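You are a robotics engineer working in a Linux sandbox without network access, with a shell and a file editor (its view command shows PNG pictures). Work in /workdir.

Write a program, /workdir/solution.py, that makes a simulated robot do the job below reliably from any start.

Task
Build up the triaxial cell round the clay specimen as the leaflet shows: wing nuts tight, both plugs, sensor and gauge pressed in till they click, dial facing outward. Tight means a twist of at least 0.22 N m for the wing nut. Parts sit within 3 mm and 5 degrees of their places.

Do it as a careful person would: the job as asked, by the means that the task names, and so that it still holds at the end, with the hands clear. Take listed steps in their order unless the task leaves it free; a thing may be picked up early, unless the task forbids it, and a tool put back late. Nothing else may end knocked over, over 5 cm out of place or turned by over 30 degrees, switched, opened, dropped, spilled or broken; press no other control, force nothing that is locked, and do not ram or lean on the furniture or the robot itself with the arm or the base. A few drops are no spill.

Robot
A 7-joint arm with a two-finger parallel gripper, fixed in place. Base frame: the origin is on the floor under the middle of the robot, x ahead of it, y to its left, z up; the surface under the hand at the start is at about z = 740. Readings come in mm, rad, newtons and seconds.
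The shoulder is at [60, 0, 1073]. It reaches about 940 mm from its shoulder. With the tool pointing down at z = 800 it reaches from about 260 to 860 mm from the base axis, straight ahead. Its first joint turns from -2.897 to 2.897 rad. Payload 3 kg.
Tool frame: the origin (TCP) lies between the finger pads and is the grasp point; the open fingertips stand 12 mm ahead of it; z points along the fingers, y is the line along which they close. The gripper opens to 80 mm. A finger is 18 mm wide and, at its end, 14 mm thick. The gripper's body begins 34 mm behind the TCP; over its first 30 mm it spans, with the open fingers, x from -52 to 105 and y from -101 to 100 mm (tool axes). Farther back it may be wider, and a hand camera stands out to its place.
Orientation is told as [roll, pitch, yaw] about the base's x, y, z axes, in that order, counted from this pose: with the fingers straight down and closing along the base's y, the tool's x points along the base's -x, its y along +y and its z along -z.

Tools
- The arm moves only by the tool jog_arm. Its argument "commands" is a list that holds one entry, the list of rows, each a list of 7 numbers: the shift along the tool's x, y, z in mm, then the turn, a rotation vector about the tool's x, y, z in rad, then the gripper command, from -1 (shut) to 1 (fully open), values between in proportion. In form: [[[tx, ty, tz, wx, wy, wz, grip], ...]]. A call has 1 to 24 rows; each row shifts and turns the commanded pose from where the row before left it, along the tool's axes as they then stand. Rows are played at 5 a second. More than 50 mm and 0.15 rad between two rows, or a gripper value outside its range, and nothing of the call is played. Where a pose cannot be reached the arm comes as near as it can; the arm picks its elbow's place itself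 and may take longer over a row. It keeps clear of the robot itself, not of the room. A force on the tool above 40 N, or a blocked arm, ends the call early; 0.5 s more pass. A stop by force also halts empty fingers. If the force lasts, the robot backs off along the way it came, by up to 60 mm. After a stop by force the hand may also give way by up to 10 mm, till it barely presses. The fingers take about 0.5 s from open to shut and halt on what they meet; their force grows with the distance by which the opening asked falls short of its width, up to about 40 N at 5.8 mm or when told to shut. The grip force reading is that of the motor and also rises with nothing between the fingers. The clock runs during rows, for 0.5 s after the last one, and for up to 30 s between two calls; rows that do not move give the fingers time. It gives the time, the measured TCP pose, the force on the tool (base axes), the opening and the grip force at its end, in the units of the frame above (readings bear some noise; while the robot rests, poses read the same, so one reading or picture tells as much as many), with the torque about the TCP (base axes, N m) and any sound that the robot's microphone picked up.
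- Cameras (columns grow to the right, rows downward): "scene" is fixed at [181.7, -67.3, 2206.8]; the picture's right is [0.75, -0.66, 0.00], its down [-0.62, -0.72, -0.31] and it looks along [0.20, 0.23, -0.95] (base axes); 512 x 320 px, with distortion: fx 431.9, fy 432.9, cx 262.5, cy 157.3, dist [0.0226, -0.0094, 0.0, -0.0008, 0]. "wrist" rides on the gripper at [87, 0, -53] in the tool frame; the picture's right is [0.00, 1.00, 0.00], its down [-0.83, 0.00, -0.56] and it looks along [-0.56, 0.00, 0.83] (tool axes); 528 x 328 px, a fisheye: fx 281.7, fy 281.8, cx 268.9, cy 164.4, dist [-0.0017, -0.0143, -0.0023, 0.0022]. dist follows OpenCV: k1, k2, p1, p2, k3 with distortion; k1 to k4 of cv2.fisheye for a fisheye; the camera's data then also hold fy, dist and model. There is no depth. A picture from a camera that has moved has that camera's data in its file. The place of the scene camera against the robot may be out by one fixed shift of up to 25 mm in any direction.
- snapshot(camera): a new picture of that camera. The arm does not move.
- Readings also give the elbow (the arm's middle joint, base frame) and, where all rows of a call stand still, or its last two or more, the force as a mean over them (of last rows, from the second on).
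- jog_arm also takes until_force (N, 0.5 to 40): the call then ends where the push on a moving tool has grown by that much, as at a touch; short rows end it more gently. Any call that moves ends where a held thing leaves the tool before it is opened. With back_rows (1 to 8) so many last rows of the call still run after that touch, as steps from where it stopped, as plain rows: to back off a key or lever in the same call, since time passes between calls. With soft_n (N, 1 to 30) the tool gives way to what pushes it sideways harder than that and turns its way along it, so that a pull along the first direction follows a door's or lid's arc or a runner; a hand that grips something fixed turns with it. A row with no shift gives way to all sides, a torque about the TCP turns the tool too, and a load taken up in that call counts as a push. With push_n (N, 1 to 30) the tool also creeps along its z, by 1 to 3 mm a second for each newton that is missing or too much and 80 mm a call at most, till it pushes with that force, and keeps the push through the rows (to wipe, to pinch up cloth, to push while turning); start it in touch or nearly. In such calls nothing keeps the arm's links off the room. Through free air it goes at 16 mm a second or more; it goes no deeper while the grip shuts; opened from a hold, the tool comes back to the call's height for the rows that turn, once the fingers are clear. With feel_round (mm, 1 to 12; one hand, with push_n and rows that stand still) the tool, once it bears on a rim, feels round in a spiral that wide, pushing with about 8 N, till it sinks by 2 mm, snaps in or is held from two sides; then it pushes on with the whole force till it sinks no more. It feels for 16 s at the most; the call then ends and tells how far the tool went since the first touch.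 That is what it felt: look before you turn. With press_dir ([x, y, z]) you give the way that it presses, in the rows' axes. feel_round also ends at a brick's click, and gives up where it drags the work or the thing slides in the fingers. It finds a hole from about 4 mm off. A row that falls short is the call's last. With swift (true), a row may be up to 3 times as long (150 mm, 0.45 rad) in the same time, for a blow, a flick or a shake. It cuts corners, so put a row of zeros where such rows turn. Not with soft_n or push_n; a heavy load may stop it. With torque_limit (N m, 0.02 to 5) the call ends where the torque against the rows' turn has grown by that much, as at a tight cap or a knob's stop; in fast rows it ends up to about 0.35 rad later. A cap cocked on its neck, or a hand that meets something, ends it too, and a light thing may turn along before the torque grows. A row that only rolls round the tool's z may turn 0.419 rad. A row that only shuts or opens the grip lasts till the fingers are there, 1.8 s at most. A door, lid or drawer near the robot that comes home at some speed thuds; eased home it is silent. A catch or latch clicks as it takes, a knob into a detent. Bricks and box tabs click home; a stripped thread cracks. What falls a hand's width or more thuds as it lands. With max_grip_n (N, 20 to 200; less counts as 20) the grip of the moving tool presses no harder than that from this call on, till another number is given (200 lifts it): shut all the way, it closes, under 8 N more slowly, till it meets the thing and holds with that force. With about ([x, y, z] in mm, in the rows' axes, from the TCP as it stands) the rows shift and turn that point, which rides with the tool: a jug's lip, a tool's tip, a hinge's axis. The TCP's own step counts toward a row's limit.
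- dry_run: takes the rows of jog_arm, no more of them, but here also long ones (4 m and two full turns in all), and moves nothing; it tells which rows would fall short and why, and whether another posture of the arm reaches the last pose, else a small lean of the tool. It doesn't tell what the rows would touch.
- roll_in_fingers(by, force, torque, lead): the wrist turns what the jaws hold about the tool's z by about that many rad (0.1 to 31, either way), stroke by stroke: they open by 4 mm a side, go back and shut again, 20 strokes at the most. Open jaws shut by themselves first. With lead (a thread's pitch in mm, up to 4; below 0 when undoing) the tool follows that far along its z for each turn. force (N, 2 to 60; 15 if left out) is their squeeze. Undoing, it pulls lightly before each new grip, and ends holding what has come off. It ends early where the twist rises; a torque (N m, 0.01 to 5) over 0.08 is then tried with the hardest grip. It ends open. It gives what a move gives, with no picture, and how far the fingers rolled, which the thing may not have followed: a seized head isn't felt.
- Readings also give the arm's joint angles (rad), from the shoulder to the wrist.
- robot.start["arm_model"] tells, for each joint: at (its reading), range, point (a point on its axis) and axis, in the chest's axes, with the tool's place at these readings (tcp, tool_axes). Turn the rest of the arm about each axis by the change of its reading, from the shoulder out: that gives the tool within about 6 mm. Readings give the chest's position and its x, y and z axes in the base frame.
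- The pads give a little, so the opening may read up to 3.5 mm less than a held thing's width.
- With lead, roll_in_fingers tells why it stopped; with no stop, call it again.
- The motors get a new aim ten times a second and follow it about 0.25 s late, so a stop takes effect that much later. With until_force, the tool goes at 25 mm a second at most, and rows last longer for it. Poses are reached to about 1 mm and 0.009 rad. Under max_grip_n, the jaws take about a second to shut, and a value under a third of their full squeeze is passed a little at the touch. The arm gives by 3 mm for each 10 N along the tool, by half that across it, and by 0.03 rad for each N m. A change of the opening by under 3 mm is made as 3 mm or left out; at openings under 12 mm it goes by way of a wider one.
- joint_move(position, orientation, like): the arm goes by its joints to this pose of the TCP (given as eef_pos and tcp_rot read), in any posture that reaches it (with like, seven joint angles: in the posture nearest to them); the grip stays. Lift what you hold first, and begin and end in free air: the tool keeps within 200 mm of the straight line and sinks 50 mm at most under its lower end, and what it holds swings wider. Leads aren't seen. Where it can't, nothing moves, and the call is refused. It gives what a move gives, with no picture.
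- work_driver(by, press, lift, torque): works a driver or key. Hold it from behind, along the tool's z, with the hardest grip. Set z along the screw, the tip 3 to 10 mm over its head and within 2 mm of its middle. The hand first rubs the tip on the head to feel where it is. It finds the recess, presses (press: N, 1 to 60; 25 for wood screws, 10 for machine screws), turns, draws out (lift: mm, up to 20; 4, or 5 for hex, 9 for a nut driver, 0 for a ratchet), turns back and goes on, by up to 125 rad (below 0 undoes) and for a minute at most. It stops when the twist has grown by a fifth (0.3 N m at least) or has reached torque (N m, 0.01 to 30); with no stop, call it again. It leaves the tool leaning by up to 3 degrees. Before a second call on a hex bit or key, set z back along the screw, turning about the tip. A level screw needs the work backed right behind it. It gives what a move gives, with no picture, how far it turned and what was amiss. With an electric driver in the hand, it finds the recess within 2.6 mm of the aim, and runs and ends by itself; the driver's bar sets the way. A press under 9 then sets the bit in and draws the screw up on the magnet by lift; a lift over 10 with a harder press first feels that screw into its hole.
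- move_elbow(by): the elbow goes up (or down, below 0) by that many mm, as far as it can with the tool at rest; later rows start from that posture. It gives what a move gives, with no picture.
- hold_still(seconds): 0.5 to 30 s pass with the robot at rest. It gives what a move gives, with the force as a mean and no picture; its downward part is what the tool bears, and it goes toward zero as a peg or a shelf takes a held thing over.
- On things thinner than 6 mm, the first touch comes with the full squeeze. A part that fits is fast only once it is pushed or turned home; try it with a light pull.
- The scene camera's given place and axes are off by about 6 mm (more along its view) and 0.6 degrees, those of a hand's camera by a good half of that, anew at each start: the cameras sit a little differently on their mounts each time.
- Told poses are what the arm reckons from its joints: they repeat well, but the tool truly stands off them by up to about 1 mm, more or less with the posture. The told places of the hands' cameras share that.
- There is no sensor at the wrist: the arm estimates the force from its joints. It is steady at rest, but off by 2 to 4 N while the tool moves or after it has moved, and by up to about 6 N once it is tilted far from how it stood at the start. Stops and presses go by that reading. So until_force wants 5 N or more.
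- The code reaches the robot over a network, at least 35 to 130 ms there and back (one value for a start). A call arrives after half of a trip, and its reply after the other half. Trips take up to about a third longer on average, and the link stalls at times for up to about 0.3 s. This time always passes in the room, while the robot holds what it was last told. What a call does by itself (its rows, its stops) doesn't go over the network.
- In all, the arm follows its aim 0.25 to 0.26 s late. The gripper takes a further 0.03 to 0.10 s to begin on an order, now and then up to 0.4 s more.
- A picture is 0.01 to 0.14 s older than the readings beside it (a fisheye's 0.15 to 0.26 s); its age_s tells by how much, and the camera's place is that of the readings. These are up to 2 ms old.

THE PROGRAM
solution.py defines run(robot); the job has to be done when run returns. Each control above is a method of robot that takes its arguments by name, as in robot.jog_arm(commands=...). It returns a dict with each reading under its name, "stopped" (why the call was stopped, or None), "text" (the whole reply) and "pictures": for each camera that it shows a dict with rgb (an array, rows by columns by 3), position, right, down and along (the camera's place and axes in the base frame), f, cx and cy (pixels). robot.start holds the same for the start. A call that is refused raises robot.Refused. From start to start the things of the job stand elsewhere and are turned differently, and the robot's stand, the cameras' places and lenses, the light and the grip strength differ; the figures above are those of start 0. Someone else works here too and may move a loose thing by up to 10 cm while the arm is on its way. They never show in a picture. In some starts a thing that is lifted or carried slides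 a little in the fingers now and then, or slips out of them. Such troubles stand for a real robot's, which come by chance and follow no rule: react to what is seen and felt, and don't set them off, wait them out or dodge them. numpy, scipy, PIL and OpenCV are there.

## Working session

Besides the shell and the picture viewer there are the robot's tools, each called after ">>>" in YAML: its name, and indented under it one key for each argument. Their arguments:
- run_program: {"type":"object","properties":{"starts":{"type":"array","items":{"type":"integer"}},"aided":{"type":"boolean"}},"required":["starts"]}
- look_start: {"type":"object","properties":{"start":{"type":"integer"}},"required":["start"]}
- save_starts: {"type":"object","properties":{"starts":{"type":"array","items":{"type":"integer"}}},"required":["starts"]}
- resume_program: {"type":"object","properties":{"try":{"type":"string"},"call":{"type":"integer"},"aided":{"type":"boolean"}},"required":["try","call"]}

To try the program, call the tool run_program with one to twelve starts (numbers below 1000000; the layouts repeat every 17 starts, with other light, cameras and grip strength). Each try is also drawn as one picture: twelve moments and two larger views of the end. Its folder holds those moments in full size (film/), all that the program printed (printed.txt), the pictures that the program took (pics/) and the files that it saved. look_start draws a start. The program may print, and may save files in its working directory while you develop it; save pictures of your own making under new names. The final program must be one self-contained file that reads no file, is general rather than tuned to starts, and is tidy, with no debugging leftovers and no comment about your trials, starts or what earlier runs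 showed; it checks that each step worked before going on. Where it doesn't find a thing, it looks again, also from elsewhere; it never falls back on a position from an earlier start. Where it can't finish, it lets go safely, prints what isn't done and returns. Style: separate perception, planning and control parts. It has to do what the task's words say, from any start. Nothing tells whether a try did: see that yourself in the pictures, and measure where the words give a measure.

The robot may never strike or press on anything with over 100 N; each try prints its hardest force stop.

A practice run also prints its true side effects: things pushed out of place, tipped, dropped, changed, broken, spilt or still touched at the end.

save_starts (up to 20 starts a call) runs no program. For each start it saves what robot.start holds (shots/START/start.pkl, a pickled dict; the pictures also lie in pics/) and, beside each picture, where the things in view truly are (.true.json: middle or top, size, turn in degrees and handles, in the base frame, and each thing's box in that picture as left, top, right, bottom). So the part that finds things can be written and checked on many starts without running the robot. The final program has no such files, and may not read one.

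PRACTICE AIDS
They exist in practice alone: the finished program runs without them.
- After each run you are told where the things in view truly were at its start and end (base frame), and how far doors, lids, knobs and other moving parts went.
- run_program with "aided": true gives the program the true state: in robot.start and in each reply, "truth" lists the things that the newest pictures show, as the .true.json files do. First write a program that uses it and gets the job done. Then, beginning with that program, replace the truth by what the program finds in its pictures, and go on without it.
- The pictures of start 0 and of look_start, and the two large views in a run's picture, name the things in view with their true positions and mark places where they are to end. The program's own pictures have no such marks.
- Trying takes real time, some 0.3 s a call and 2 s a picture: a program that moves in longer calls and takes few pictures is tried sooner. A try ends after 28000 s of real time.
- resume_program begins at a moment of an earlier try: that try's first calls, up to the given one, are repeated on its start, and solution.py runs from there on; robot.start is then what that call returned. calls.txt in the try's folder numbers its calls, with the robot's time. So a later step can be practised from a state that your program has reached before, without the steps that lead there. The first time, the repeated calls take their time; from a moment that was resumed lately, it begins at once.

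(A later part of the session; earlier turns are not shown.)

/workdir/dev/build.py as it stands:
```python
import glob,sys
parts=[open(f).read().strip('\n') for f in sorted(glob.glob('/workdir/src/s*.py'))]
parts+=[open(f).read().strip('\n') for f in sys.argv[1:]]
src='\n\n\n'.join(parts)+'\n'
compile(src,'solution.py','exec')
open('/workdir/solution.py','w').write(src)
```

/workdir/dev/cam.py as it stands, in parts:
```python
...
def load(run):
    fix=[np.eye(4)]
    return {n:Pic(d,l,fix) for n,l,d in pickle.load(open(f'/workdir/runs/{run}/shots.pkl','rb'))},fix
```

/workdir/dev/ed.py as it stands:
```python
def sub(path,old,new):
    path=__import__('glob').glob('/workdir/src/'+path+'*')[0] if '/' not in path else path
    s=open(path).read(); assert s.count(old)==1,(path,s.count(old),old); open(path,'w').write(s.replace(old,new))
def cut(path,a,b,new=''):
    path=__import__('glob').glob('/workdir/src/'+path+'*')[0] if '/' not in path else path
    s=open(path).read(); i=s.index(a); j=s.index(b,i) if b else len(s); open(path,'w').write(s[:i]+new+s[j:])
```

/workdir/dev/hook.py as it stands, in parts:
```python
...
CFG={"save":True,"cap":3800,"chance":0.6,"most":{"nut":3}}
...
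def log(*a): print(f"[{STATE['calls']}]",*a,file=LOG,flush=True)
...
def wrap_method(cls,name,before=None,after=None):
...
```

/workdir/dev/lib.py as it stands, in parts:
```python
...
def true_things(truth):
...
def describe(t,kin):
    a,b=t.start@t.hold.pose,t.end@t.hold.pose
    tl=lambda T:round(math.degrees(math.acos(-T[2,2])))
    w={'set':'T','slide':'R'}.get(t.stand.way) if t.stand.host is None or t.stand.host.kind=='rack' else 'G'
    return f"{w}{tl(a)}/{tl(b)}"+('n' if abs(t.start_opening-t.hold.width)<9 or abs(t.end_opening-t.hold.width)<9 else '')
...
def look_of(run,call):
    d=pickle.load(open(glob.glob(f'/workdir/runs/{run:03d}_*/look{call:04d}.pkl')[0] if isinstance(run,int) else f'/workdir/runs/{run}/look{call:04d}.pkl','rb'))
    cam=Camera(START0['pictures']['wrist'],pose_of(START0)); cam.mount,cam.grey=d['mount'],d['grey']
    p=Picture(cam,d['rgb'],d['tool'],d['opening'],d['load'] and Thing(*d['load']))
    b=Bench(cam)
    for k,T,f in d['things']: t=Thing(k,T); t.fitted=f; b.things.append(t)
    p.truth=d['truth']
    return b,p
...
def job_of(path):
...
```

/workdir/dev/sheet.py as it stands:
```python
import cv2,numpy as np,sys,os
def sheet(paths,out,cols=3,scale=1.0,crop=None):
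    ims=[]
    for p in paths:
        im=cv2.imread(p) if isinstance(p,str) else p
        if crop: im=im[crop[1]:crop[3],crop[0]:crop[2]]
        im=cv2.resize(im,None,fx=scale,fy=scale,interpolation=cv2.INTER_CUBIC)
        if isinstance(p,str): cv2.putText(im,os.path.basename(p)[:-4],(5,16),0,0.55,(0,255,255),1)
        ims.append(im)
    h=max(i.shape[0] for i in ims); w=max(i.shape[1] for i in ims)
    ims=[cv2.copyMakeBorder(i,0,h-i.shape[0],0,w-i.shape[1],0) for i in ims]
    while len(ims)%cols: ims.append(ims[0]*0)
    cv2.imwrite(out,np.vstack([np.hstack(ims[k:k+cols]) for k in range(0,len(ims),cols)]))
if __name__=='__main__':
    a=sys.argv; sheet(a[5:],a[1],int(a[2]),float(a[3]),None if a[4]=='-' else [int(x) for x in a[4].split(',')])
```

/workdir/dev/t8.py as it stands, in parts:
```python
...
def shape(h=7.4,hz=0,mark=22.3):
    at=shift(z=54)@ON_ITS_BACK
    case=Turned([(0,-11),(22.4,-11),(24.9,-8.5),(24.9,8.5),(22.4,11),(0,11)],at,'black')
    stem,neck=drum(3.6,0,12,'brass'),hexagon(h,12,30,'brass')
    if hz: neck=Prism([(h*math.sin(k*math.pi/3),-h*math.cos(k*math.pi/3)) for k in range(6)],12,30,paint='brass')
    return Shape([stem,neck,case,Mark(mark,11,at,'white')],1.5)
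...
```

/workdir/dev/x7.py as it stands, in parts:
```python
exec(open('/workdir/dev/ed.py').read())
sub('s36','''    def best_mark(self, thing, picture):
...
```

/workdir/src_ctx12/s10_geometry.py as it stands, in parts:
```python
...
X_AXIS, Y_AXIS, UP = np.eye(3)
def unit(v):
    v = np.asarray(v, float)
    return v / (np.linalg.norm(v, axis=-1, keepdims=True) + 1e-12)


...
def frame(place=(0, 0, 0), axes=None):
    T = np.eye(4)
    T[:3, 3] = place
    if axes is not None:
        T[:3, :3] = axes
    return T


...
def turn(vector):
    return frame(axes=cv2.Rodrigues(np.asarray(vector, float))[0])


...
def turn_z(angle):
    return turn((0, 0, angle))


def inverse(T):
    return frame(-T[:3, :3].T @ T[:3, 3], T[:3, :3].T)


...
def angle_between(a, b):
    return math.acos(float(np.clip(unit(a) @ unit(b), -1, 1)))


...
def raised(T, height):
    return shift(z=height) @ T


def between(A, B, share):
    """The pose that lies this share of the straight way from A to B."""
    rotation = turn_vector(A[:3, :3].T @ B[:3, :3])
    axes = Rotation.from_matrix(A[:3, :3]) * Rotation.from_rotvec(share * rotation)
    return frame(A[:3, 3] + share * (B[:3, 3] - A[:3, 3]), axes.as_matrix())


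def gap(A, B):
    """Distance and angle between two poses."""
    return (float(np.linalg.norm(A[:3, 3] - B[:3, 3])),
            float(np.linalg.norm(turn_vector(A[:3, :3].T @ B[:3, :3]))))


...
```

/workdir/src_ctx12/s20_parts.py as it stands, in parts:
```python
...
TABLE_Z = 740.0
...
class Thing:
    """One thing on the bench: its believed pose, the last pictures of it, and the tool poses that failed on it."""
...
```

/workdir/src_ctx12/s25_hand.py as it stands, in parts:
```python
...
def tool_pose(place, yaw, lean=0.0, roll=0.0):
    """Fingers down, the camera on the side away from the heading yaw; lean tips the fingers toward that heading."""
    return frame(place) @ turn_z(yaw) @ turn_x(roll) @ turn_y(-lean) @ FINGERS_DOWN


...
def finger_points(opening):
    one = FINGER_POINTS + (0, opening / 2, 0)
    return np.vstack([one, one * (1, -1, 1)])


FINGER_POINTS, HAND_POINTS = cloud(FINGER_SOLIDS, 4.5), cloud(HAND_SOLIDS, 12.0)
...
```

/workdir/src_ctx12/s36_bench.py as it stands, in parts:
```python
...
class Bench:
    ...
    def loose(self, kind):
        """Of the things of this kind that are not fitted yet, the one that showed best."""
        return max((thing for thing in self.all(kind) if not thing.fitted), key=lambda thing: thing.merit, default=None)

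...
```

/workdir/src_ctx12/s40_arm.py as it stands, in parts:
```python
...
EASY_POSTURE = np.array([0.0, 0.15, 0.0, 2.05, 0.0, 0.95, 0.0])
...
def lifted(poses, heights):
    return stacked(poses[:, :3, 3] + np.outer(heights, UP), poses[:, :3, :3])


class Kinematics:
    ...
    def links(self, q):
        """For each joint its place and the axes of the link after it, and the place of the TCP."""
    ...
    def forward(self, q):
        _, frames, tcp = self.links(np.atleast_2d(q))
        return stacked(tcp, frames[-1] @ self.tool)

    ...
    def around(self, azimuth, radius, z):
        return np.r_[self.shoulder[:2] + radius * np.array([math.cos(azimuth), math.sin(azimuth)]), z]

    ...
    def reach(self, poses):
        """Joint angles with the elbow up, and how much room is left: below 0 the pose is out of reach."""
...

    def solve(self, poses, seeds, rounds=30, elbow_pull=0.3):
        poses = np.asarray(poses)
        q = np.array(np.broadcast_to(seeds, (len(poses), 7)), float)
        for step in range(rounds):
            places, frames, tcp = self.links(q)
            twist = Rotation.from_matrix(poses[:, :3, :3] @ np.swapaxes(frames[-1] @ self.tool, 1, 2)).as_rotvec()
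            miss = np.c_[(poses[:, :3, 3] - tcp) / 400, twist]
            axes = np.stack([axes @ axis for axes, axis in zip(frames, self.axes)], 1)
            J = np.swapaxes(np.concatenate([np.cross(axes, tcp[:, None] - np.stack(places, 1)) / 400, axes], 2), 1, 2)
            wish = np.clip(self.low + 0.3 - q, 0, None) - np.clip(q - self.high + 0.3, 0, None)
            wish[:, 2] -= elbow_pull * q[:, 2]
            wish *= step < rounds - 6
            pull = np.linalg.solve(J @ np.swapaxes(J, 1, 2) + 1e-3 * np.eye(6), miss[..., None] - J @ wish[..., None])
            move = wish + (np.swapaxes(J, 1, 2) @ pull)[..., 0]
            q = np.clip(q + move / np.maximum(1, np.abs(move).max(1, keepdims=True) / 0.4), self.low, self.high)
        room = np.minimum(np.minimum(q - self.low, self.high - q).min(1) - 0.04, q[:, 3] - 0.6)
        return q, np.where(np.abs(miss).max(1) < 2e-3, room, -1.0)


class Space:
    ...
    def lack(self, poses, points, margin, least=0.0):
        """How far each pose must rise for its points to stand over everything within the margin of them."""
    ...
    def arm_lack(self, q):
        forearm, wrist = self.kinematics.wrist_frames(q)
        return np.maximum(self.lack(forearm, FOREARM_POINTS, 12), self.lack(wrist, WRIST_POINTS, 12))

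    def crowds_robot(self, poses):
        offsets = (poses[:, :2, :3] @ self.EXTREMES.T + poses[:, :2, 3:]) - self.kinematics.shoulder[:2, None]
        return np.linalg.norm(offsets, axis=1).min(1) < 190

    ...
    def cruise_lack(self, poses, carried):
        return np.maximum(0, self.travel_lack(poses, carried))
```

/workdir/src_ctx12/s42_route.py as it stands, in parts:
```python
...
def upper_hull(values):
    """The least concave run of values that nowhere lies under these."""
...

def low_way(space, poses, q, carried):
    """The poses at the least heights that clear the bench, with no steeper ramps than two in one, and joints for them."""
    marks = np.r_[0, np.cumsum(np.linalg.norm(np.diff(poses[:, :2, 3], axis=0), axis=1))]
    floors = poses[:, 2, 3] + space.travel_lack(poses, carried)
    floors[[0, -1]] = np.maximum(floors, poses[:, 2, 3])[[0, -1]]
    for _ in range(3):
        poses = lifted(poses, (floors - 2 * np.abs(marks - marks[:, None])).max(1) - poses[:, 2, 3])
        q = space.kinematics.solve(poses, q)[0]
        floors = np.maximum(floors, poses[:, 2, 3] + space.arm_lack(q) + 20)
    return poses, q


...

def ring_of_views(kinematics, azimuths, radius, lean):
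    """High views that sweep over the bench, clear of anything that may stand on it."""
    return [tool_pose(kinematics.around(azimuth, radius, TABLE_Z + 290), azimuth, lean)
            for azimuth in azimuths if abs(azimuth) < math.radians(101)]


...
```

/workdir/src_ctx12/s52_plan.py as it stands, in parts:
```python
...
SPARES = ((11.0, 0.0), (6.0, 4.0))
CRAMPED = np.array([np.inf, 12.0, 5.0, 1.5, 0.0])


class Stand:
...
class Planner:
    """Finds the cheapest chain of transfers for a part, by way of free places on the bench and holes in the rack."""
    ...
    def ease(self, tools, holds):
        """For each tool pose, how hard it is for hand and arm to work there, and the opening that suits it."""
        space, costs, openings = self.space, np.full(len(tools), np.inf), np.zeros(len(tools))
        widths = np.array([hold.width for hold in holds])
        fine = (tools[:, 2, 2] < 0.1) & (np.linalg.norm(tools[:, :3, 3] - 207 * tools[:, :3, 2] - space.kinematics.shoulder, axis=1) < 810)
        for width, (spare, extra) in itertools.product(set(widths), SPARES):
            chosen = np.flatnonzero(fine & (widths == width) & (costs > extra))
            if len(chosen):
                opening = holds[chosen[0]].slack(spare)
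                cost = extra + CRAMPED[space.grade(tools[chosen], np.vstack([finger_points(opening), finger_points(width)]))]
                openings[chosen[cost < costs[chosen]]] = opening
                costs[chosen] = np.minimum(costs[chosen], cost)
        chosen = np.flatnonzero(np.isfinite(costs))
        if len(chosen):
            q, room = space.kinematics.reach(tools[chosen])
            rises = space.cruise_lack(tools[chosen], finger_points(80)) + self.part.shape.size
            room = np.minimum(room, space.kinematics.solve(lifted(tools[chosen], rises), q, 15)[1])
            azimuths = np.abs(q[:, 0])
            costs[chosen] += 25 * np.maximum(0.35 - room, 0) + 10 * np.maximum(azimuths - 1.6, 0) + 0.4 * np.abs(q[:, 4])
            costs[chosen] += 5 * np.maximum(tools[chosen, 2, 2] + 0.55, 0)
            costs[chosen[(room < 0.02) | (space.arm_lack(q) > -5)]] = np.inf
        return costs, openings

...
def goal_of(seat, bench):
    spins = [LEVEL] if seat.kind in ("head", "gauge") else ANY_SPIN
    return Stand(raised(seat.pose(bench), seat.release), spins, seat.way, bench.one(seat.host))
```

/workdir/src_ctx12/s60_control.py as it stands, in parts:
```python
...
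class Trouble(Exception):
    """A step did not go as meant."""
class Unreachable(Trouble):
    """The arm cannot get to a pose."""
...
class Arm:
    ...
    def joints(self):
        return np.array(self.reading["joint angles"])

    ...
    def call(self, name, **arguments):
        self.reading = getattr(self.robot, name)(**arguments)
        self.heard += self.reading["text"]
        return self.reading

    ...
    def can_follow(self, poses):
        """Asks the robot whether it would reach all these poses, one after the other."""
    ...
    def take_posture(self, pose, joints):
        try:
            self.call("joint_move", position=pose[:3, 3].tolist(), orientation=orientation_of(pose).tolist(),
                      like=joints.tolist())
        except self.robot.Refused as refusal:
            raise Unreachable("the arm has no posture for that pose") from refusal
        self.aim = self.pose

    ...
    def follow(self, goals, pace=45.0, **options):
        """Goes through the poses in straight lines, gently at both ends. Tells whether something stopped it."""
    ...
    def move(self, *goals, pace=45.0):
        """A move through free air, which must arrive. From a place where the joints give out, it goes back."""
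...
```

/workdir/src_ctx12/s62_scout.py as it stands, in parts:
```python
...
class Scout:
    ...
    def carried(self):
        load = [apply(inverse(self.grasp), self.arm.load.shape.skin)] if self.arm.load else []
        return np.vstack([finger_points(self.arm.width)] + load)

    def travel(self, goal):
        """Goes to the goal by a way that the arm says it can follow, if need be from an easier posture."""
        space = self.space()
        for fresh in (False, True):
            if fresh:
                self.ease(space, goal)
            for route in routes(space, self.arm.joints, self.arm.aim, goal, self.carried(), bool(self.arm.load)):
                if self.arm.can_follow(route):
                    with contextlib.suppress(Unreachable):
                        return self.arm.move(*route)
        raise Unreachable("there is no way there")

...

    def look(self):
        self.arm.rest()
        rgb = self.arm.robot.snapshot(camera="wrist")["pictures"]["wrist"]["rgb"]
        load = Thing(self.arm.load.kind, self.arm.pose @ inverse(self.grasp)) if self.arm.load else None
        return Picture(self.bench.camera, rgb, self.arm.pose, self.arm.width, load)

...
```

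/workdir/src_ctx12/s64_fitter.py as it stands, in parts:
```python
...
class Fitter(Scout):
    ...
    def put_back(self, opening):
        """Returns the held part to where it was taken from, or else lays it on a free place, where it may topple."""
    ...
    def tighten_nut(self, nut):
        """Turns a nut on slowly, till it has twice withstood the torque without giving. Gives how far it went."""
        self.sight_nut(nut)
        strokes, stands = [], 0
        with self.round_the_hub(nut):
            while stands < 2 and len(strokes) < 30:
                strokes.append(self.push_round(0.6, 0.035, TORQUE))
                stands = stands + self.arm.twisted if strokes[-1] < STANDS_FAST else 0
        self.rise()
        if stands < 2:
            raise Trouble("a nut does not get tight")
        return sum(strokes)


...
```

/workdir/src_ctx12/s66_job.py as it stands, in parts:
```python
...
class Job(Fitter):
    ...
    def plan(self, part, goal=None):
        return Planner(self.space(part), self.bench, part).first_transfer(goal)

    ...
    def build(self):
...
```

```bash
cd /workdir; python3 - <<'E'
exec(open('/workdir/dev/ed.py').read())
sub('s40','''    def solve(self, poses, seeds''','''    def trace(self, poses, joints):
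        """The joints that the arm takes on its way through the poses. It moves them no more than it has to."""
        run = [joints]
        for pose in poses:
            run.append(self.solve([pose], run[-1], 2, 0.0)[0][0])
        return np.array(run[1:])

    def solve(self, poses, seeds''')
cut('s42','def low_way(','def ring_of_views(','''def cleared(space, poses, joints, carried, low):
    """The poses at heights where hand and arm clear the bench: in one arch, or as low as ramps of two in one allow."""
    marks = np.r_[0, np.cumsum(np.linalg.norm(np.diff(poses[:, :2, 3], axis=0), axis=1))]
    lacks = (space.travel_lack if low else space.cruise_lack)(poses, carried)
    lacks[[0, -1]] = np.maximum(lacks[[0, -1]], 0)
    floors = poses[:, 2, 3] + lacks
    for _ in range(4):
        heights = (floors - 2 * np.abs(marks - marks[:, None])).max(1) if low else upper_hull(floors)
        poses = lifted(poses, heights - poses[:, 2, 3])
        lacks = space.arm_lack(space.kinematics.trace(poses, joints))
        if lacks.max() < -12:
            return poses
        floors = np.maximum(floors, heights + lacks + 25)
    return None


def routes(space, joints, start, goal, like, carried, low):
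    """Ways from the start over everything on the bench to the goal, or over it. The most direct one comes first."""
    kinematics = space.kinematics
    ends = [q[0] for q, room in (kinematics.solve([goal], seed, 40) for seed in (like, joints)) if room[0] > -0.5]
    for hugging, end, pull in itertools.product((low, not low), ends, (0.0, 0.4, 0.8)):
        count = 3 + int(max(np.abs(end - joints).max() / 0.07, gap(start, goal)[0] / 15) + 20 * pull)
        shares = np.linspace(0, 1, count)[:, None]
        q = joints + shares * (end - joints)
        q[:, 1:6] += pull * np.sin(math.pi * shares) * (EASY_POSTURE[1:6] - q[:, 1:6])
        poses = kinematics.forward(q)
        poses[0], poses[-1] = start, goal
        poses = cleared(space, poses, joints, carried, hugging)
        if poses is not None and kinematics.solve(poses, q)[1].min() > -0.2 and not space.crowds_robot(poses[2:-2]).any():
            yield list(poses)


def ways_up(space, start, top, carried):
    """Ways from the start to a place high up. Where the arm is too folded to rise, the hand must first right itself."""
    lean = angle_between(start[:3, 2], -UP) * unit(np.cross(start[:3, 2], -UP) + 1e-9)
    for share in (0.0, 0.5, 1.0):
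        poses = np.array([frame(start[:3, 3]) @ turn(part * lean) @ frame(axes=start[:3, :3])
                          for part in np.linspace(0, share, 8)])
        lacks = space.lack(poses, np.vstack([HAND_POINTS, carried]), 12) + 10
        poses = lifted(poses, np.maximum.accumulate(np.maximum(lacks, 0)))
        height = max(space.cruise_lack(poses[-1:], carried)[0], top[2] - 150 - poses[-1, 2, 3])
        yield [*poses, raised(poses[-1], height), frame(top, poses[-1, :3, :3])]


def elbow_swing(space, joints, pose):
    """How far the elbow is from its highest place, and how far the arm must rise first to swing there freely."""
    kinematics = space.kinematics
    top = kinematics.solve([pose], joints, 20)[0][0]
    q = kinematics.solve([pose] * 8, np.linspace(joints, top, 8), 4, 0.0)[0]
    elbows = kinematics.links(q)[0][3]
    return math.dist(elbows[0], elbows[-1]), max(0.0, space.arm_lack(q).max() + 20)


def suits(space, joints, pose):
    """Whether the arm gets from its posture to the pose, and has about as much room there as it can have."""
    (now, room), (best, _) = space.kinematics.solve([pose], joints, 6, 0.0), space.kinematics.reach([pose])
    return room[0] >= 0 and space.arm_lack(now)[0] <= max(-10, space.arm_lack(best)[0] + 3)


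''')
cut('s62','    def travel(self, goal):','    def look(self):','''    def lift_elbow(self, space):
        """Brings the elbow up again. Left to itself, it drifts sideways and down."""
        way, rise = elbow_swing(space, self.arm.joints, self.arm.aim)
        if way > 40 and rise < 80:
            if rise:
                self.arm.move(raised(self.arm.aim, rise))
            with contextlib.suppress(self.arm.robot.Refused):
                self.arm.call("move_elbow", by=300)

    def travel(self, goal, work=None):
        """Goes to the goal, or as far down to it as the arm has room, by a way that the robot says it can follow."""
        space, arm = self.space(), self.arm
        like = self.kinematics.reach([goal if work is None else work])[0][0]
        for remedy in (None, lambda: self.lift_elbow(space), lambda: self.ease(space, goal)):
            if remedy:
                remedy()
            for route in routes(space, arm.joints, arm.aim, goal, like, self.carried(), bool(arm.load)):
                if arm.can_follow(route):
                    with contextlib.suppress(Unreachable):
                        arm.move(*route)
                        return
                    break
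        raise Unreachable("there is no way there")

    def hover(self, tool):
        """Goes to the travelling height over a pose, in a posture that leaves the arm room on its way down to it."""
        space, arm = self.space(), self.arm
        over = raised(tool, space.cruise_lack([tool], self.carried())[0])
        self.travel(over, tool)
        if not (arm.load and suits(space, arm.joints, tool)):
            self.lift_elbow(space)
        if not suits(space, arm.joints, tool):
            high = raised(arm.aim, 60)
            arm.move(high)
            arm.take_posture(high, self.kinematics.solve([high], self.kinematics.reach([tool])[0])[0][0])
        if gap(arm.aim, over)[0] > 3:
            arm.move(over)

    def ease(self, space, goal):
        """Goes high over the bench and takes up the posture there that suits the goal."""
        azimuth = self.kinematics.azimuth(self.arm.aim[:3, 3])
        top = self.kinematics.around(azimuth, 480, TABLE_Z + 500)
        ways = list(ways_up(space, self.arm.aim, top, self.carried()))
        self.arm.follow(next(filter(self.arm.can_follow, ways), ways[-1]))
        if self.arm.pose[2, 3] < top[2] - 60:
            raise Trouble("the arm cannot rise")
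        high = frame(top) @ turn_z(azimuth - self.kinematics.azimuth(goal[:3, 3])) @ frame(axes=goal[:3, :3])
        self.arm.take_posture(high, self.kinematics.reach([high])[0][0])

''')
sub('s52','''finger_points(80)) + self.part.shape.size
''','''finger_points(80)) + max(self.part.shape.size, 60)
''')
sub('s52','''            costs[chosen] += 5 * np.maximum(tools[chosen, 2, 2] + 0.55, 0)
''','''            costs[chosen] += 5 * np.maximum(tools[chosen, 2, 2] + 0.55, 0) + 8 * np.maximum(np.abs(q[:, 2]) - 0.3, 0)
''')
sub('s64','len(strokes) < 30','len(strokes) < 45')
E
cat src/s10_geometry.py | sed -n 1,110p
```

```text
# ============================================================================
# Geometry: frames and simple solids (mm, rad)
# ============================================================================

X_AXIS, Y_AXIS, UP = np.eye(3)


def unit(v):
    v = np.asarray(v, float)
    return v / (np.linalg.norm(v, axis=-1, keepdims=True) + 1e-12)


def wrap(angle, period=2 * math.pi):
    return (angle + period / 2) % period - period / 2


def frame(place=(0, 0, 0), axes=None):
    T = np.eye(4)
    T[:3, 3] = place
    if axes is not None:
        T[:3, :3] = axes
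    return T


def shift(x=0.0, y=0.0, z=0.0):
    return frame((x, y, z))


def turn(vector):
    return frame(axes=cv2.Rodrigues(np.asarray(vector, float))[0])


def turn_x(angle):
    return turn((angle, 0, 0))


def turn_y(angle):
    return turn((0, angle, 0))


def turn_z(angle):
    return turn((0, 0, angle))


def inverse(T):
    return frame(-T[:3, :3].T @ T[:3, 3], T[:3, :3].T)


def apply(T, points):
    return np.asarray(points, float) @ T[:3, :3].T + T[:3, 3]


def turn_vector(R):
    return Rotation.from_matrix(R[:3, :3]).as_rotvec()


def angle_between(a, b):
    return math.acos(float(np.clip(unit(a) @ unit(b), -1, 1)))


def heading(vector):
    return math.atan2(vector[1], vector[0])


def nudged(T, twist):
    """T shifted by twist[:3] and turned about its own origin by twist[3:], in base axes."""
    return frame(T[:3, 3] + twist[:3], turn(twist[3:])[:3, :3] @ T[:3, :3])


def raised(T, height):
    return shift(z=height) @ T


def between(A, B, share):
    """The pose that lies this share of the straight way from A to B."""
    rotation = turn_vector(A[:3, :3].T @ B[:3, :3])
    axes = Rotation.from_matrix(A[:3, :3]) * Rotation.from_rotvec(share * rotation)
    return frame(A[:3, 3] + share * (B[:3, 3] - A[:3, 3]), axes.as_matrix())


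def gap(A, B):
    """Distance and angle between two poses."""
    return (float(np.linalg.norm(A[:3, 3] - B[:3, 3])),
            float(np.linalg.norm(turn_vector(A[:3, :3].T @ B[:3, :3]))))


def circle(count):
    angles = (np.arange(count) + 0.5) * 2 * math.pi / count
    return np.c_[np.cos(angles), np.sin(angles), np.zeros(count)]


def disk(radius):
    size = int(radius + 0.5)
    return (np.hypot(*np.mgrid[-size:size + 1, -size:size + 1]) <= radius + 0.3).astype(np.uint8)


def midpoints(a, b, spacing):
    count = max(1, round(np.linalg.norm(np.subtract(b, a)) / spacing))
    return np.add(a, np.outer((np.arange(count) + 0.5) / count, np.subtract(b, a)))


def slab_span(offset, slope, low, high):
    """Range of t in which low <= offset + t * slope <= high."""
    slope = np.where(np.abs(slope) < 1e-9, 1e-9, slope)
    first, second = (low - offset) / slope, (high - offset) / slope
    return np.minimum(first, second), np.maximum(first, second)


def round_span(origins, rays, radius):
    """Range of t in which |origin + t * ray| <= radius."""
```

```bash
cd /workdir; cat > dev/t95.py <<'E'
exec(open('/workdir/dev/lib.py').read())
job=job_of('041_start95/cp478.pkl'); b,p=look_of('041_start95',525); kin=job.kinematics
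job.bench.things=b.things
n=Thing('nut',true_things([dict(name='wing nut',centre=(438,23,749.5),yaw=-77,tilt=90)])[0].pose); job.bench.things.append(n)
seat=[s for s in job.seats if s.kind=='nut'][0]
t0=time.time(); tr=job.plan(n,goal_of(seat,job.bench)); print(time.time()-t0,tr.cost,describe(tr,kin),kin.reach([tr.start@tr.hold.pose]))
pl=Planner(job.space(n),job.bench,n)
for h in pl.holds:
  for sp_ in pl.start.spins:
    a=n.pose@sp_@h.pose
    if abs(a[2,2]+0.866)<0.02 and a[0,2]>0.4 and h.width>45: T=a
T=frame((433,23,876),T[:3,:3]); print(T); q=kin.solve([T],kin.reach([raised(T,-100)])[0])[0][0]; print(q,kin.forward(q)[0,:3,3])
job.arm.reading=dict(job.arm.reading,width=80); sp=job.space(); T=kin.forward(q)[0]
for w in ways_up(sp,T,kin.around(0,480,1240),job.carried()):
    W=[between(a,b,s) for a,b in zip(w,w[1:]) for s in np.linspace(0,1,8)[1:]]
    Q=kin.trace(W,q); print(np.array([x[:3,3] for x in w[::2]]).round().tolist(),np.abs(kin.forward(Q)[:,:3,3]-np.array(W)[:,:3,3]).max().round(1),Q[:,3].max().round(2))
for v in ring_of_views(kin,[-0.25,0,0.25],400,0.0):
    t0=time.time(); print([ (len(r),r[0][2,3].round(),r[3][2,3].round()) for r in routes(sp,q,T,v,kin.reach([v])[0][0],job.carried(),False)],time.time()-t0)
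E
python3 dev/t95.py
```

```text
8.16817331314087 37.02095174908707 T30/32 (array([[-1.28,  0.76,  0.92,  2.63, -2.67,  0.44,  1.81]]), array([0.15]))
[[ -0.84  -0.22   0.49 433.  ]
 [ -0.19   0.97   0.11  23.  ]
 [ -0.5    0.    -0.87 876.  ]
 [  0.     0.     0.     1.  ]]
[-1.73  0.33  1.48  2.71 -2.38  0.08  1.8 ] [433.  23. 876.]
[[433.0, 23.0, 876.0], [433.0, 23.0, 876.0], [433.0, 23.0, 876.0], [433.0, 23.0, 876.0], [433.0, 23.0, 1090.0]] 71.5 2.71
[[433.0, 23.0, 876.0], [433.0, 23.0, 876.0], [433.0, 23.0, 876.0], [433.0, 23.0, 876.0], [433.0, 23.0, 1090.0]] 7.6 2.87
[[433.0, 23.0, 876.0], [433.0, 23.0, 876.0], [433.0, 23.0, 876.0], [433.0, 23.0, 876.0], [433.0, 23.0, 1090.0]] 9.7 2.86
[(52, np.float64(876.0), np.float64(903.0))] 0.28550148010253906
[(52, np.float64(876.0), np.float64(905.0))] 0.2718086242675781
[(52, np.float64(876.0), np.float64(907.0))] 0.2772367000579834
```

```bash
cd /workdir; python3 - <<'E'
exec(open('/workdir/dev/ed.py').read())
cut('s52','            azimuths = np.abs(q[:, 0])','            costs[chosen[(room < 0.02)','''            costs[chosen] += np.maximum(np.abs(q) - EASY_SPAN, 0) @ STRAIN + 0.4 * np.abs(q[:, 4])
            costs[chosen] += 25 * np.maximum(0.35 - room, 0) + 5 * np.maximum(tools[chosen, 2, 2] + 0.55, 0)
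''')
sub('s52','CRAMPED = np.array([np.inf, 12.0, 5.0, 1.5, 0.0])\n','CRAMPED = np.array([np.inf, 12.0, 5.0, 1.5, 0.0])\nEASY_SPAN, STRAIN = np.array([(1.6, 0, 0.3, 0, 1.5, 0, 0), (10, 0, 8, 0, 6, 0, 0)])\n')
E
python3 dev/t95.py | head -1
cat > dev/e42.py <<'E'
CFG['resume']='041_start86/cp1312.pkl'
wrap_method(Scout,'lift_elbow',lambda s,sp:STATE.update(q=s.arm.joints),lambda s,r,sp:np.abs(STATE['q']-s.arm.joints).max()>0.05 and log('ELBOW',STATE['q'],s.arm.joints))
wrap_method(Scout,'ease',lambda s,*a:log('EASE'))
def experiment(job):
    CFG['cap']=9000
    arm=job.arm; arm.aim=arm.pose; arm.opening=0.0; kin=job.kinematics
    g=job.bench.loose('gauge'); d=pickle.load(open('/workdir/runs/041_start86/look1345.pkl','rb'))
    g.pose=[T for k,T,f in d['things'] if k=='gauge'][0]
    pick=raised(d['tool'],755.6-d['tool'][2,3]); arm.load,job.grasp=g,inverse(g.pose)@pick
    e=np.array([[-0.66,0.5,0.56,745.66],[0.38,0.87,-0.32,160.01],[-0.64,0,-0.77,806.],[0,0,0,1]]); e=frame(e[:3,3],Rotation.from_matrix(e[:3,:3]).as_matrix())
    job.hover(e); print(arm.pose[:3,3],arm.joints,job.space().arm_lack(arm.joints[None]))
    job.put_back(61)
    T=np.array([[-0.84,-0.22,0.49],[-0.19,0.97,0.11],[-0.5,0,-0.87]]); T=frame((433,23,876),Rotation.from_matrix(T).as_matrix())
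    try: job.travel(frame((540,23,900),T[:3,:3])); arm.follow([T]); arm.follow([raised(T,60)])
    except Trouble as e: print(e)
    print('trap',arm.pose[:3,3],arm.joints); job.ease(job.space(),tool_pose((500,0,900),0)); print('out',arm.pose[:3,3],arm.joints)
    job.build()
E
python3 dev/build.py dev/hook.py dev/e42.py
```

```text
6.3434975147247314 39.71388059992192 T15/15 (array([[ 0.07,  0.36, -0.  ,  2.6 , -0.1 ,  0.45, -0.07]]), array([0.4]))
```

>>> resume_program:
  try: "041_start86"
  call: 1351
  aided: true

```text
start 86: the program ran to its end; ended at 2501 s after 154 calls; force stops 0; side effects: none; picture: runs/044_start86/film.png
truly, at the start (base frame, mm): cell base middle [585.0, 388.0, 837.0], turned -46.0 degrees; red sealing ring middle [256.0, 430.0, 759.0], turned -46.0 degrees; porous disc middle [141.0, 500.0, 760.0], turned -46.0 degrees; clay specimen middle [799.0, 8.0, 778.0], turned 127.0 degrees; porous disc middle [193.0, 549.0, 760.0], turned -46.0 degrees; brass loading cap middle [599.0, 140.0, 750.0], turned -41.0 degrees; clear cell wall middle [415.0, 505.0, 812.0], turned -53.0 degrees; blue cell head middle [446.0, 680.0, 763.0], turned -140.0 degrees; loading ram middle [834.0, -61.0, 778.0], turned -92.0 degrees; wing nut middle [554.0, 88.0, 749.0], turned 138.0 degrees; wing nut middle [899.0, -44.0, 749.0], turned 83.0 degrees; wing nut middle [703.0, -10.0, 749.0], turned -159.0 degrees; wing nut middle [521.0, 222.0, 749.0], turned -115.0 degrees; yellow vent plug middle [734.0, -57.0, 748.0], turned 26.0 degrees; blue pressure sensor middle [699.0, 291.0, 751.0], turned 81.0 degrees; pressure gauge middle [462.0, 234.0, 751.0], turned -177.0 degrees
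truly, at the end (base frame, mm): cell base middle [585.0, 388.0, 837.0], turned -46.0 degrees; red sealing ring middle [603.0, 406.0, 764.0], turned -93.0 degrees; clear cell wall middle [605.0, 406.0, 839.0], turned -85.0 degrees; blue cell head middle [604.0, 406.0, 929.0], turned -47.0 degrees; loading ram middle [603.0, 406.0, 947.0], turned -33.0 degrees; wing nut middle [605.0, 481.0, 936.0], turned -134.0 degrees; wing nut middle [602.0, 331.0, 936.0], turned -146.0 degrees; wing nut middle [529.0, 408.0, 936.0], turned 61.0 degrees; wing nut middle [679.0, 405.0, 936.0], turned -5.0 degrees; yellow vent plug middle [577.0, 381.0, 929.0], turned -134.0 degrees; blue pressure sensor middle [482.0, 366.0, 798.0], turned 129.0 degrees; pressure gauge middle [520.0, 326.0, 806.0], turned -47.0 degrees; red blanking plug middle [558.0, 286.0, 785.0], turned -33.0 degrees; ribbed parts board middle [218.0, 470.0, 748.0], turned -46.0 degrees; ball holder middle [670.0, 111.0, 748.0], turned -45.0 degrees
[746.5 160.7 837.2] [ 0.8  0.8 -0.6  1.9 -0.7  0.2  1.6] [-140.3]
trap [433.6  22.7 935.5] [ 0.2 -0.3  0.1  2.9  1.4 -0.  -1.3]
out [ 539.4   29.5 1239.7] [ 0.  -0.2  0.   1.9  0.   1.5  0. ]
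undone [] calls 1466 pics 18 cpu 25 mb 231 t 2500.6
```

```bash
cd /workdir; grep -h "survey missing" runs/041*/log.txt | cut -c1-330; N=30 W=200 bash dev/lg.sh 41 758 784 101; python3 dev/show.py 041_start101 763 768 773 776 2>&1 | tail -2; cat src/s36_bench.py
```

```text
[131] survey missing [] base0.57 leaf0.76 rack0.69 tray0.36 head0.71 ring0.68 disc0.82 disc0.81 cap0.74 spec0.72 hold0.65 gaug0.49 vent0.45 sens0.42 red 0.41 nut0.48 nut0.40 nut0.32 nut0.23 wall0.16 ram0.30 ball0.41
[115] survey missing [] base0.54 leaf0.78 rack0.65 tray0.35 ring0.71 head0.61 disc0.90 disc0.86 cap0.80 hold0.74 spec0.73 gaug0.50 red 0.46 sens0.45 vent0.35 nut0.41 nut0.41 nut0.29 nut0.18 wall0.16 ram0.31 ball0.36
[127] survey missing [] base0.54 leaf0.70 rack0.58 tray0.33 ring0.72 head0.71 disc0.88 disc0.86 cap0.69 hold0.65 spec0.65 gaug0.50 red 0.48 sens0.46 vent0.44 nut0.45 nut0.42 nut0.38 nut0.24 wall0.19 ram0.28 ball0.23
[123] survey missing [] base0.58 leaf0.80 rack0.66 tray0.33 head0.75 ring0.75 disc0.89 disc0.87 cap0.74 spec0.73 hold0.72 gaug0.54 red 0.48 sens0.39 vent0.14 nut0.44 nut0.35 nut0.33 nut0.30 wall0.22 ram0.30 ball0.24
[119] survey missing [] base0.52 leaf0.77 rack0.62 tray0.28 head0.70 ring0.66 disc0.84 disc0.84 cap0.75 spec0.69 hold0.59 gaug0.48 vent0.46 red 0.42 sens0.32 nut0.33 nut0.33 nut0.24 nut0.17 wall0.13 ram0.29 ball0.31
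[123] survey missing [] base0.49 leaf0.84 rack0.70 tray0.37 ring0.72 head0.68 disc0.87 disc0.86 cap0.81 spec0.73 hold0.55 gaug0.49 vent0.40 red 0.38 sens0.38 nut0.47 nut0.40 nut0.39 nut0.34 wall0.10 ram0.33 ball0.36
[127] survey missing [] base0.57 leaf0.77 rack0.63 tray0.31 head0.70 ring0.69 disc0.88 disc0.88 cap0.76 hold0.67 spec0.65 gaug0.49 red 0.42 sens0.42 vent0.38 nut0.45 nut0.44 nut0.41 nut0.27 wall0.12 ram0.32 ball0.36
[123] survey missing [] base0.50 leaf0.80 rack0.73 tray0.41 head0.84 ring0.75 disc0.88 disc0.82 spec0.70 cap0.66 hold0.65 gaug0.50 red 0.41 vent0.35 sens0.35 nut0.42 nut0.36 nut0.36 nut0.26 wall0.17 ram0.33 ball0.35
[127] survey missing [] base0.58 rack0.69 leaf0.68 tray0.37 head0.81 ring0.75 disc0.88 disc0.86 cap0.80 spec0.75 hold0.73 gaug0.45 red 0.43 vent0.39 sens0.37 nut0.37 nut0.32 nut0.32 nut0.29 wall0.23 ram0.33 ball0.22

[758] RUN DOWN True 0.7
[758] SITS True [-0.6 -0.6 0.7]
[758] CHECKPOINT wing nut 3 t 1259.4 cpu 247
[758] PICK nut [289.1 78. 749.5] cost 44 tilt 40 40 -> set None w 45.6 False 56.6
[763] confirm nut 0.08 moved [-0.6 32.1 -1.9] 3.128 TB [121. -163.4 186.8] t0 y-167
[763] picked False 80.0
[763] PICK nut [312. 110.4 750.2] cost 27 tilt 40 17 -> set None w 45.6 False 56.6
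[768] confirm nut 0.08 moved [-0.9 28.2 1.9] 0.515 TB [121.8 -189.7 187.5] t0 y-167
[768] picked False 80.0
[768] PICK nut [311.2 136.7 749.5] cost 27 tilt 40 22 -> set None w 45.6 False 56.6
[773] confirm nut 0.08 moved [0.1 -0.3 -0. ] 0.011 TB [121.6 -189.5 187.5] t0 y-167
[776] confirm nut 0.08 moved [0. -0.6 0. ] 0.004 TB [121.6 -189. 187.5] t0 y-167 | L-0.3 [0.1-0.5]
[783] TROUBLE pick the fingers did not get the nut
[783] LOSE nut [311.4 136. 749.5]
[784] SEEK LOST nut [311.4 136. 740. ]
# ============================================================================
# Perception, 4: what is believed to be on the bench
# ============================================================================

# Things are looked for in rounds, plain ones first, so that they are not taken for the faint ones.
ROUNDS = [["base"], ["leaflet", "head", "rack", "ring", "tray"],
          ["disc", "disc", "specimen", "cap", "gauge", "sensor", "red plug", "vent plug", "holder"],
          ["wall", "nut", "nut", "nut", "nut"], ["ram"], ["ball"]]
LEAST_MERIT = {"leaflet": 0.5, "wall": 0.04, "ram": 0.08, "nut": 0.08, "ball": 0.1}
FURNISHINGS = ("base", "leaflet", "rack", "tray")
TOPS = {"tray": (7.6, RAIL_TOP), "rack": (RACK_TOP,), "base": (PLATE_TOP,), "head": (HEAD_TOP,)}


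def turn_to_vent(head, pictures):
    """The head looks the same after a quarter turn, but for its vent. Turns it so that the vent lies on a dark spot."""
    def darkness(pose):
        points = np.r_[VENT_PLACE, HEAD_TOP] + np.vstack([1.2 * circle(8), 5.5 * circle(8)])
        depths = []
        for picture in pictures:
            pixels = picture.project(apply(pose, points))
            if picture.shows(pixels).all() and not head.shape.hides(points, apply(inverse(pose), picture.eye)).any():
                spot, round_it = sample(picture.tones, pixels)[:, 2].reshape(2, -1)
                depths.append(np.sort(round_it)[1] - spot.mean())
        return max(depths, default=0.1)
    head.pose = max((head.pose @ turn_z(k * math.pi / 2) for k in range(4)), key=darkness)


def add_details(thing, pictures, others):
    if thing.kind == "head":
        turn_to_vent(thing, pictures)
    if thing.kind in ("nut", "gauge") and not thing.upright:
        thing.pose = tilted(thing, pictures, others).pose


class Bench:
    """The things found so far, and the ways in which new pictures correct them."""

    def __init__(self, camera):
        self.camera, self.things, self.footprint, self.traces = camera, [], [], []

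    def all(self, kind):
        return [thing for thing in self.things if thing.kind == kind]

    def one(self, kind):
        return next(iter(self.all(kind)), None)

    def loose(self, kind):
        """Of the things of this kind that are not fitted yet, the one that showed best."""
        return max((thing for thing in self.all(kind) if not thing.fitted), key=lambda thing: thing.merit, default=None)

    def besides(self, thing):
        return [other for other in self.things if other is not thing]

    def missing(self):
        kinds = sum(ROUNDS, [])
        for thing in self.things:
            kinds.remove(thing.kind)
        return kinds

    def find(self, kinds, pictures, centre, reach):
        """Looks for things of these kinds round the centre, and takes in those that are found."""
        for round_ in ROUNDS:
            wanted = [kind for kind in kinds if kind in round_]
            if not wanted:
                continue
            known = [thing for thing in self.things if thing.kind != "tray" or not {"disc", "ring"} & set(wanted)]
            for merit, thing in search(wanted, pictures, known, centre, reach):
                if (thing.kind in wanted and merit > LEAST_MERIT.get(thing.kind, 0.12)
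                        and all(overlap(thing, other) < 4 for other in self.things)):
                    thing.merit = merit
                    add_details(thing, best_views(thing, pictures), self.things)
                    wanted.remove(thing.kind)
                    self.things.append(thing)
        self.traces = [(kind, place) for kind, place in self.traces if kind in self.missing() + [None]]

    def suspects(self, kind, pictures, centre, reach):
        """What may be a dropped thing of this kind, on the bench or on something else: the likeliest first."""
        floors = [(None, 0.0)] + [(thing, thing.pose[2, 3] + top - TABLE_Z) for thing in self.things for top in TOPS.get(thing.kind, ())
                                  if np.linalg.norm((thing.middle - centre)[:2]) < reach + thing.shape.size]
        rests, found = [rest for rest in RESTS + FALLEN if rest.pose[2, 3] != RAIL_TOP], []
        for support, floor in floors:
            known = [other for other in self.besides(support)
                     if other.pose[2, 3] > TABLE_Z + floor - 15 or not other.fitted and other.kind != "base"]
            area = (support.middle, support.shape.size) if support and reach > support.shape.size else (centre, reach)
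            found += [(merit * self.trust(thing), thing) for merit, thing in search([kind], pictures, known, *area, floor, rests)
                      if abs(sunk(thing, self.things)) < 8]
        return sorted(found, key=lambda pair: -pair[0])

    def trust(self, thing):
        """The cell has many edges and glints of its own, so a small thing that seems to lie on it has to show well."""
        on_the_cell = np.linalg.norm((thing.middle - self.one("base").middle)[:2]) < 125 and thing.bottom > TABLE_Z + 5
        return 0.42 if on_the_cell else 1.0

    def adopt(self, kind, pictures, centre):
        """Takes in a dropped thing, if close pictures show one at the centre. Gives it, or None."""
        trials = self.suspects(kind, pictures, centre, 30)[:3]
        if kind != "ball":
            trials = [tilted(thing, pictures, self.things, True) for _, thing in trials]
            trials = [(Evidence(thing, pictures, self.things).merit * self.trust(thing), thing) for thing in trials]
        merit, best = max((pair for pair in trials if sunk(pair[1], self.things) < 4), key=lambda pair: pair[0], default=(0, None))
        if merit < 1.4 * LEAST_MERIT.get(kind, 0.12):
            return None
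        if kind == "head":
            turn_to_vent(best, pictures)
        best.merit, best.views = 1 + merit, pictures
        self.things.append(best)
        return best

    def lose(self, thing, place=None):
        """Forgets a thing, but for the place round which it may be."""
        self.things.remove(thing)
        self.traces.append((thing.kind, np.r_[(thing.middle if place is None else place)[:2], TABLE_Z]))

    def surroundings(self, thing):
        """What a thing can hide behind, or cannot reach into. The tray carries things."""
        return [other for other in self.besides(thing) if other.kind != "tray" or thing.kind not in ("disc", "ring")]

    def move(self, thing, pose):
        """The cell moves as a whole with its base or its head, and whatever stands in the rack moves with the rack."""
        change, cell = pose @ inverse(thing.pose), thing.kind == "base" or thing.kind == "head" and thing.fitted
        for other in self.besides(thing):
            if cell and (other.fitted or other.kind == "base") or other.racked and thing.kind == "rack":
                other.pose = change @ other.pose
        thing.pose = pose

    def confirm(self, thing, pictures):
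        """Corrects the pose of a thing that should be about where it was. Gives its merit, or 0 if it is not there."""
        def rated(trial, favour=1.0):
            return favour * Evidence(trial, pictures, others).merit, trial
        others, floor = self.surroundings(thing), (thing.bottom - TABLE_Z) * (thing.bottom > TABLE_Z + 5)
        if thing.kind == "ball":
            trials = search_ball(pictures, others, thing.middle, 20, floor)
        else:
            turns = np.radians(range(0, 180, 12)) if thing.kind == "nut" and thing.upright else [0.0]
            trials = [Thing(thing.kind, thing.pose), *comb(thing, pictures, others, turns, 6 if thing.fitted else 12, 1.2, 2)]
            trials = [rated(settle(trial, pictures, others), favour) for trial, favour in zip(trials, (1.15, 1, 1))]
            if thing.racked:
                trials.append(rated(cocked(thing, pictures, others)))
            if thing.kind not in FURNISHINGS and not thing.upright:
                trials += search([thing.kind], pictures, others, thing.middle, 20, floor, RESTS + FALLEN)
            level = [pair for pair in trials if thing.kind in ("nut", "gauge") and not pair[1].upright and not pair[1].leaning]
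            if level:
                trials.append(rated(tilted(max(level, key=lambda pair: pair[0])[1], pictures, others)))
        merit, best = max(trials, key=lambda pair: pair[0], default=(0.0, thing))
        if merit < 0.7 * LEAST_MERIT.get(thing.kind, 0.12):
            return 0.0
        self.move(thing, best.pose)
        return merit

    def watch(self, thing, picture):
        """Confirms a thing by a new picture and the last few of it, or by the new one alone if they disagree.

        A nut on its rod mirrors the head and may hardly show. It counts as being there if the head is.
        """
        earlier, others = thing.views[-3:], self.surroundings(thing)
        thing.views = earlier + [picture]
        merit = self.confirm(thing, thing.views)
        if earlier and Evidence(thing, [picture], others).edges < 0.4 * Evidence(thing, earlier, others).edges:
            thing.views = [picture]
            merit = self.confirm(thing, thing.views)
        if not merit and thing.kind == "nut" and thing.bottom > TABLE_Z + WALL_HEIGHT and thing.upright:
            return self.confirm(self.one("head"), [picture])
        return merit

    def review(self, pictures, place, reach):
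        """Checks the things within reach of a place, which may have been pushed."""
        for thing in [thing for thing in self.things if np.linalg.norm((thing.middle - place)[:2]) < reach + thing.shape.size]:
            views = best_views(thing, pictures)
            if thing.fitted or thing.kind == "ball" or Evidence(thing, views, self.surroundings(thing)).seen < 1.2:
                continue
            thing.views = []
            if not self.confirm(thing, views):
                if thing.kind in FURNISHINGS:
                    self.relocate(thing, pictures)
                else:
                    self.lose(thing)

    def marks(self, thing):
        """What can show where a thing stands: the thing, and for the base of the closed cell also its head."""
        return [thing] + [head for head in self.all("head") if head.fitted and thing.kind == "base"]

    def best_shown(self, things, picture):
        """Of these things, the one that the picture shows best, or None if it shows too little of each."""
        things = [thing for thing in things if Outline(picture, thing).share > 0.38]
        return max(things, key=lambda thing: Evidence(thing, [picture], self.besides(thing)).merit, default=None)

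    def relocate(self, thing, pictures):
        """Finds a thing that has been moved along with all that it carries."""
        mark = self.marks(thing)[-1]
        others = [other for other in self.besides(thing) if not other.fitted and not other.racked]
        for merit, found in search([mark.kind], pictures, others, mark.middle, 160, mark.pose[2, 3] - TABLE_Z)[:1]:
            poses = [found.pose @ turn_z(k * math.pi / 2) for k in range(1 if mark is thing else 4)]
            if merit > 0.08:
                self.move(mark, min(poses, key=lambda pose: gap(pose, mark.pose)[1]))

    def calibrate_by_fingers(self, pictures):
        align_fingers(self.camera, pictures)
        calibrate(self.camera, pictures, [], [])

    def calibrate_by_base(self, finger_pictures, pictures):
        """Takes the bench's grey from round the base, and refines the camera's seat with the base's many edges."""
        base = self.one("base")
        spots = np.vstack([base.pose[:3, 3] + radius * circle(60) for radius in (160, 220)])
        greys = [sample(p.rgb, p.project(spots))[p.shows(p.project(spots))] for p in pictures]
        self.camera.grey = np.median(np.vstack(greys), axis=0).astype(np.float32)
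        calibrate(self.camera, finger_pictures, [(base, best_views(base, pictures, 6))], self.things)

    def calibrate_by_all(self, finger_pictures, pictures):
        plain = [thing for thing in self.things if thing.kind in ("base", "head", "rack", "ring", "disc", "cap", "holder")]
        calibrate(self.camera, finger_pictures, [(t, best_views(t, pictures, 5)) for t in plain], self.things, (2.5, 2, 1.5))
```

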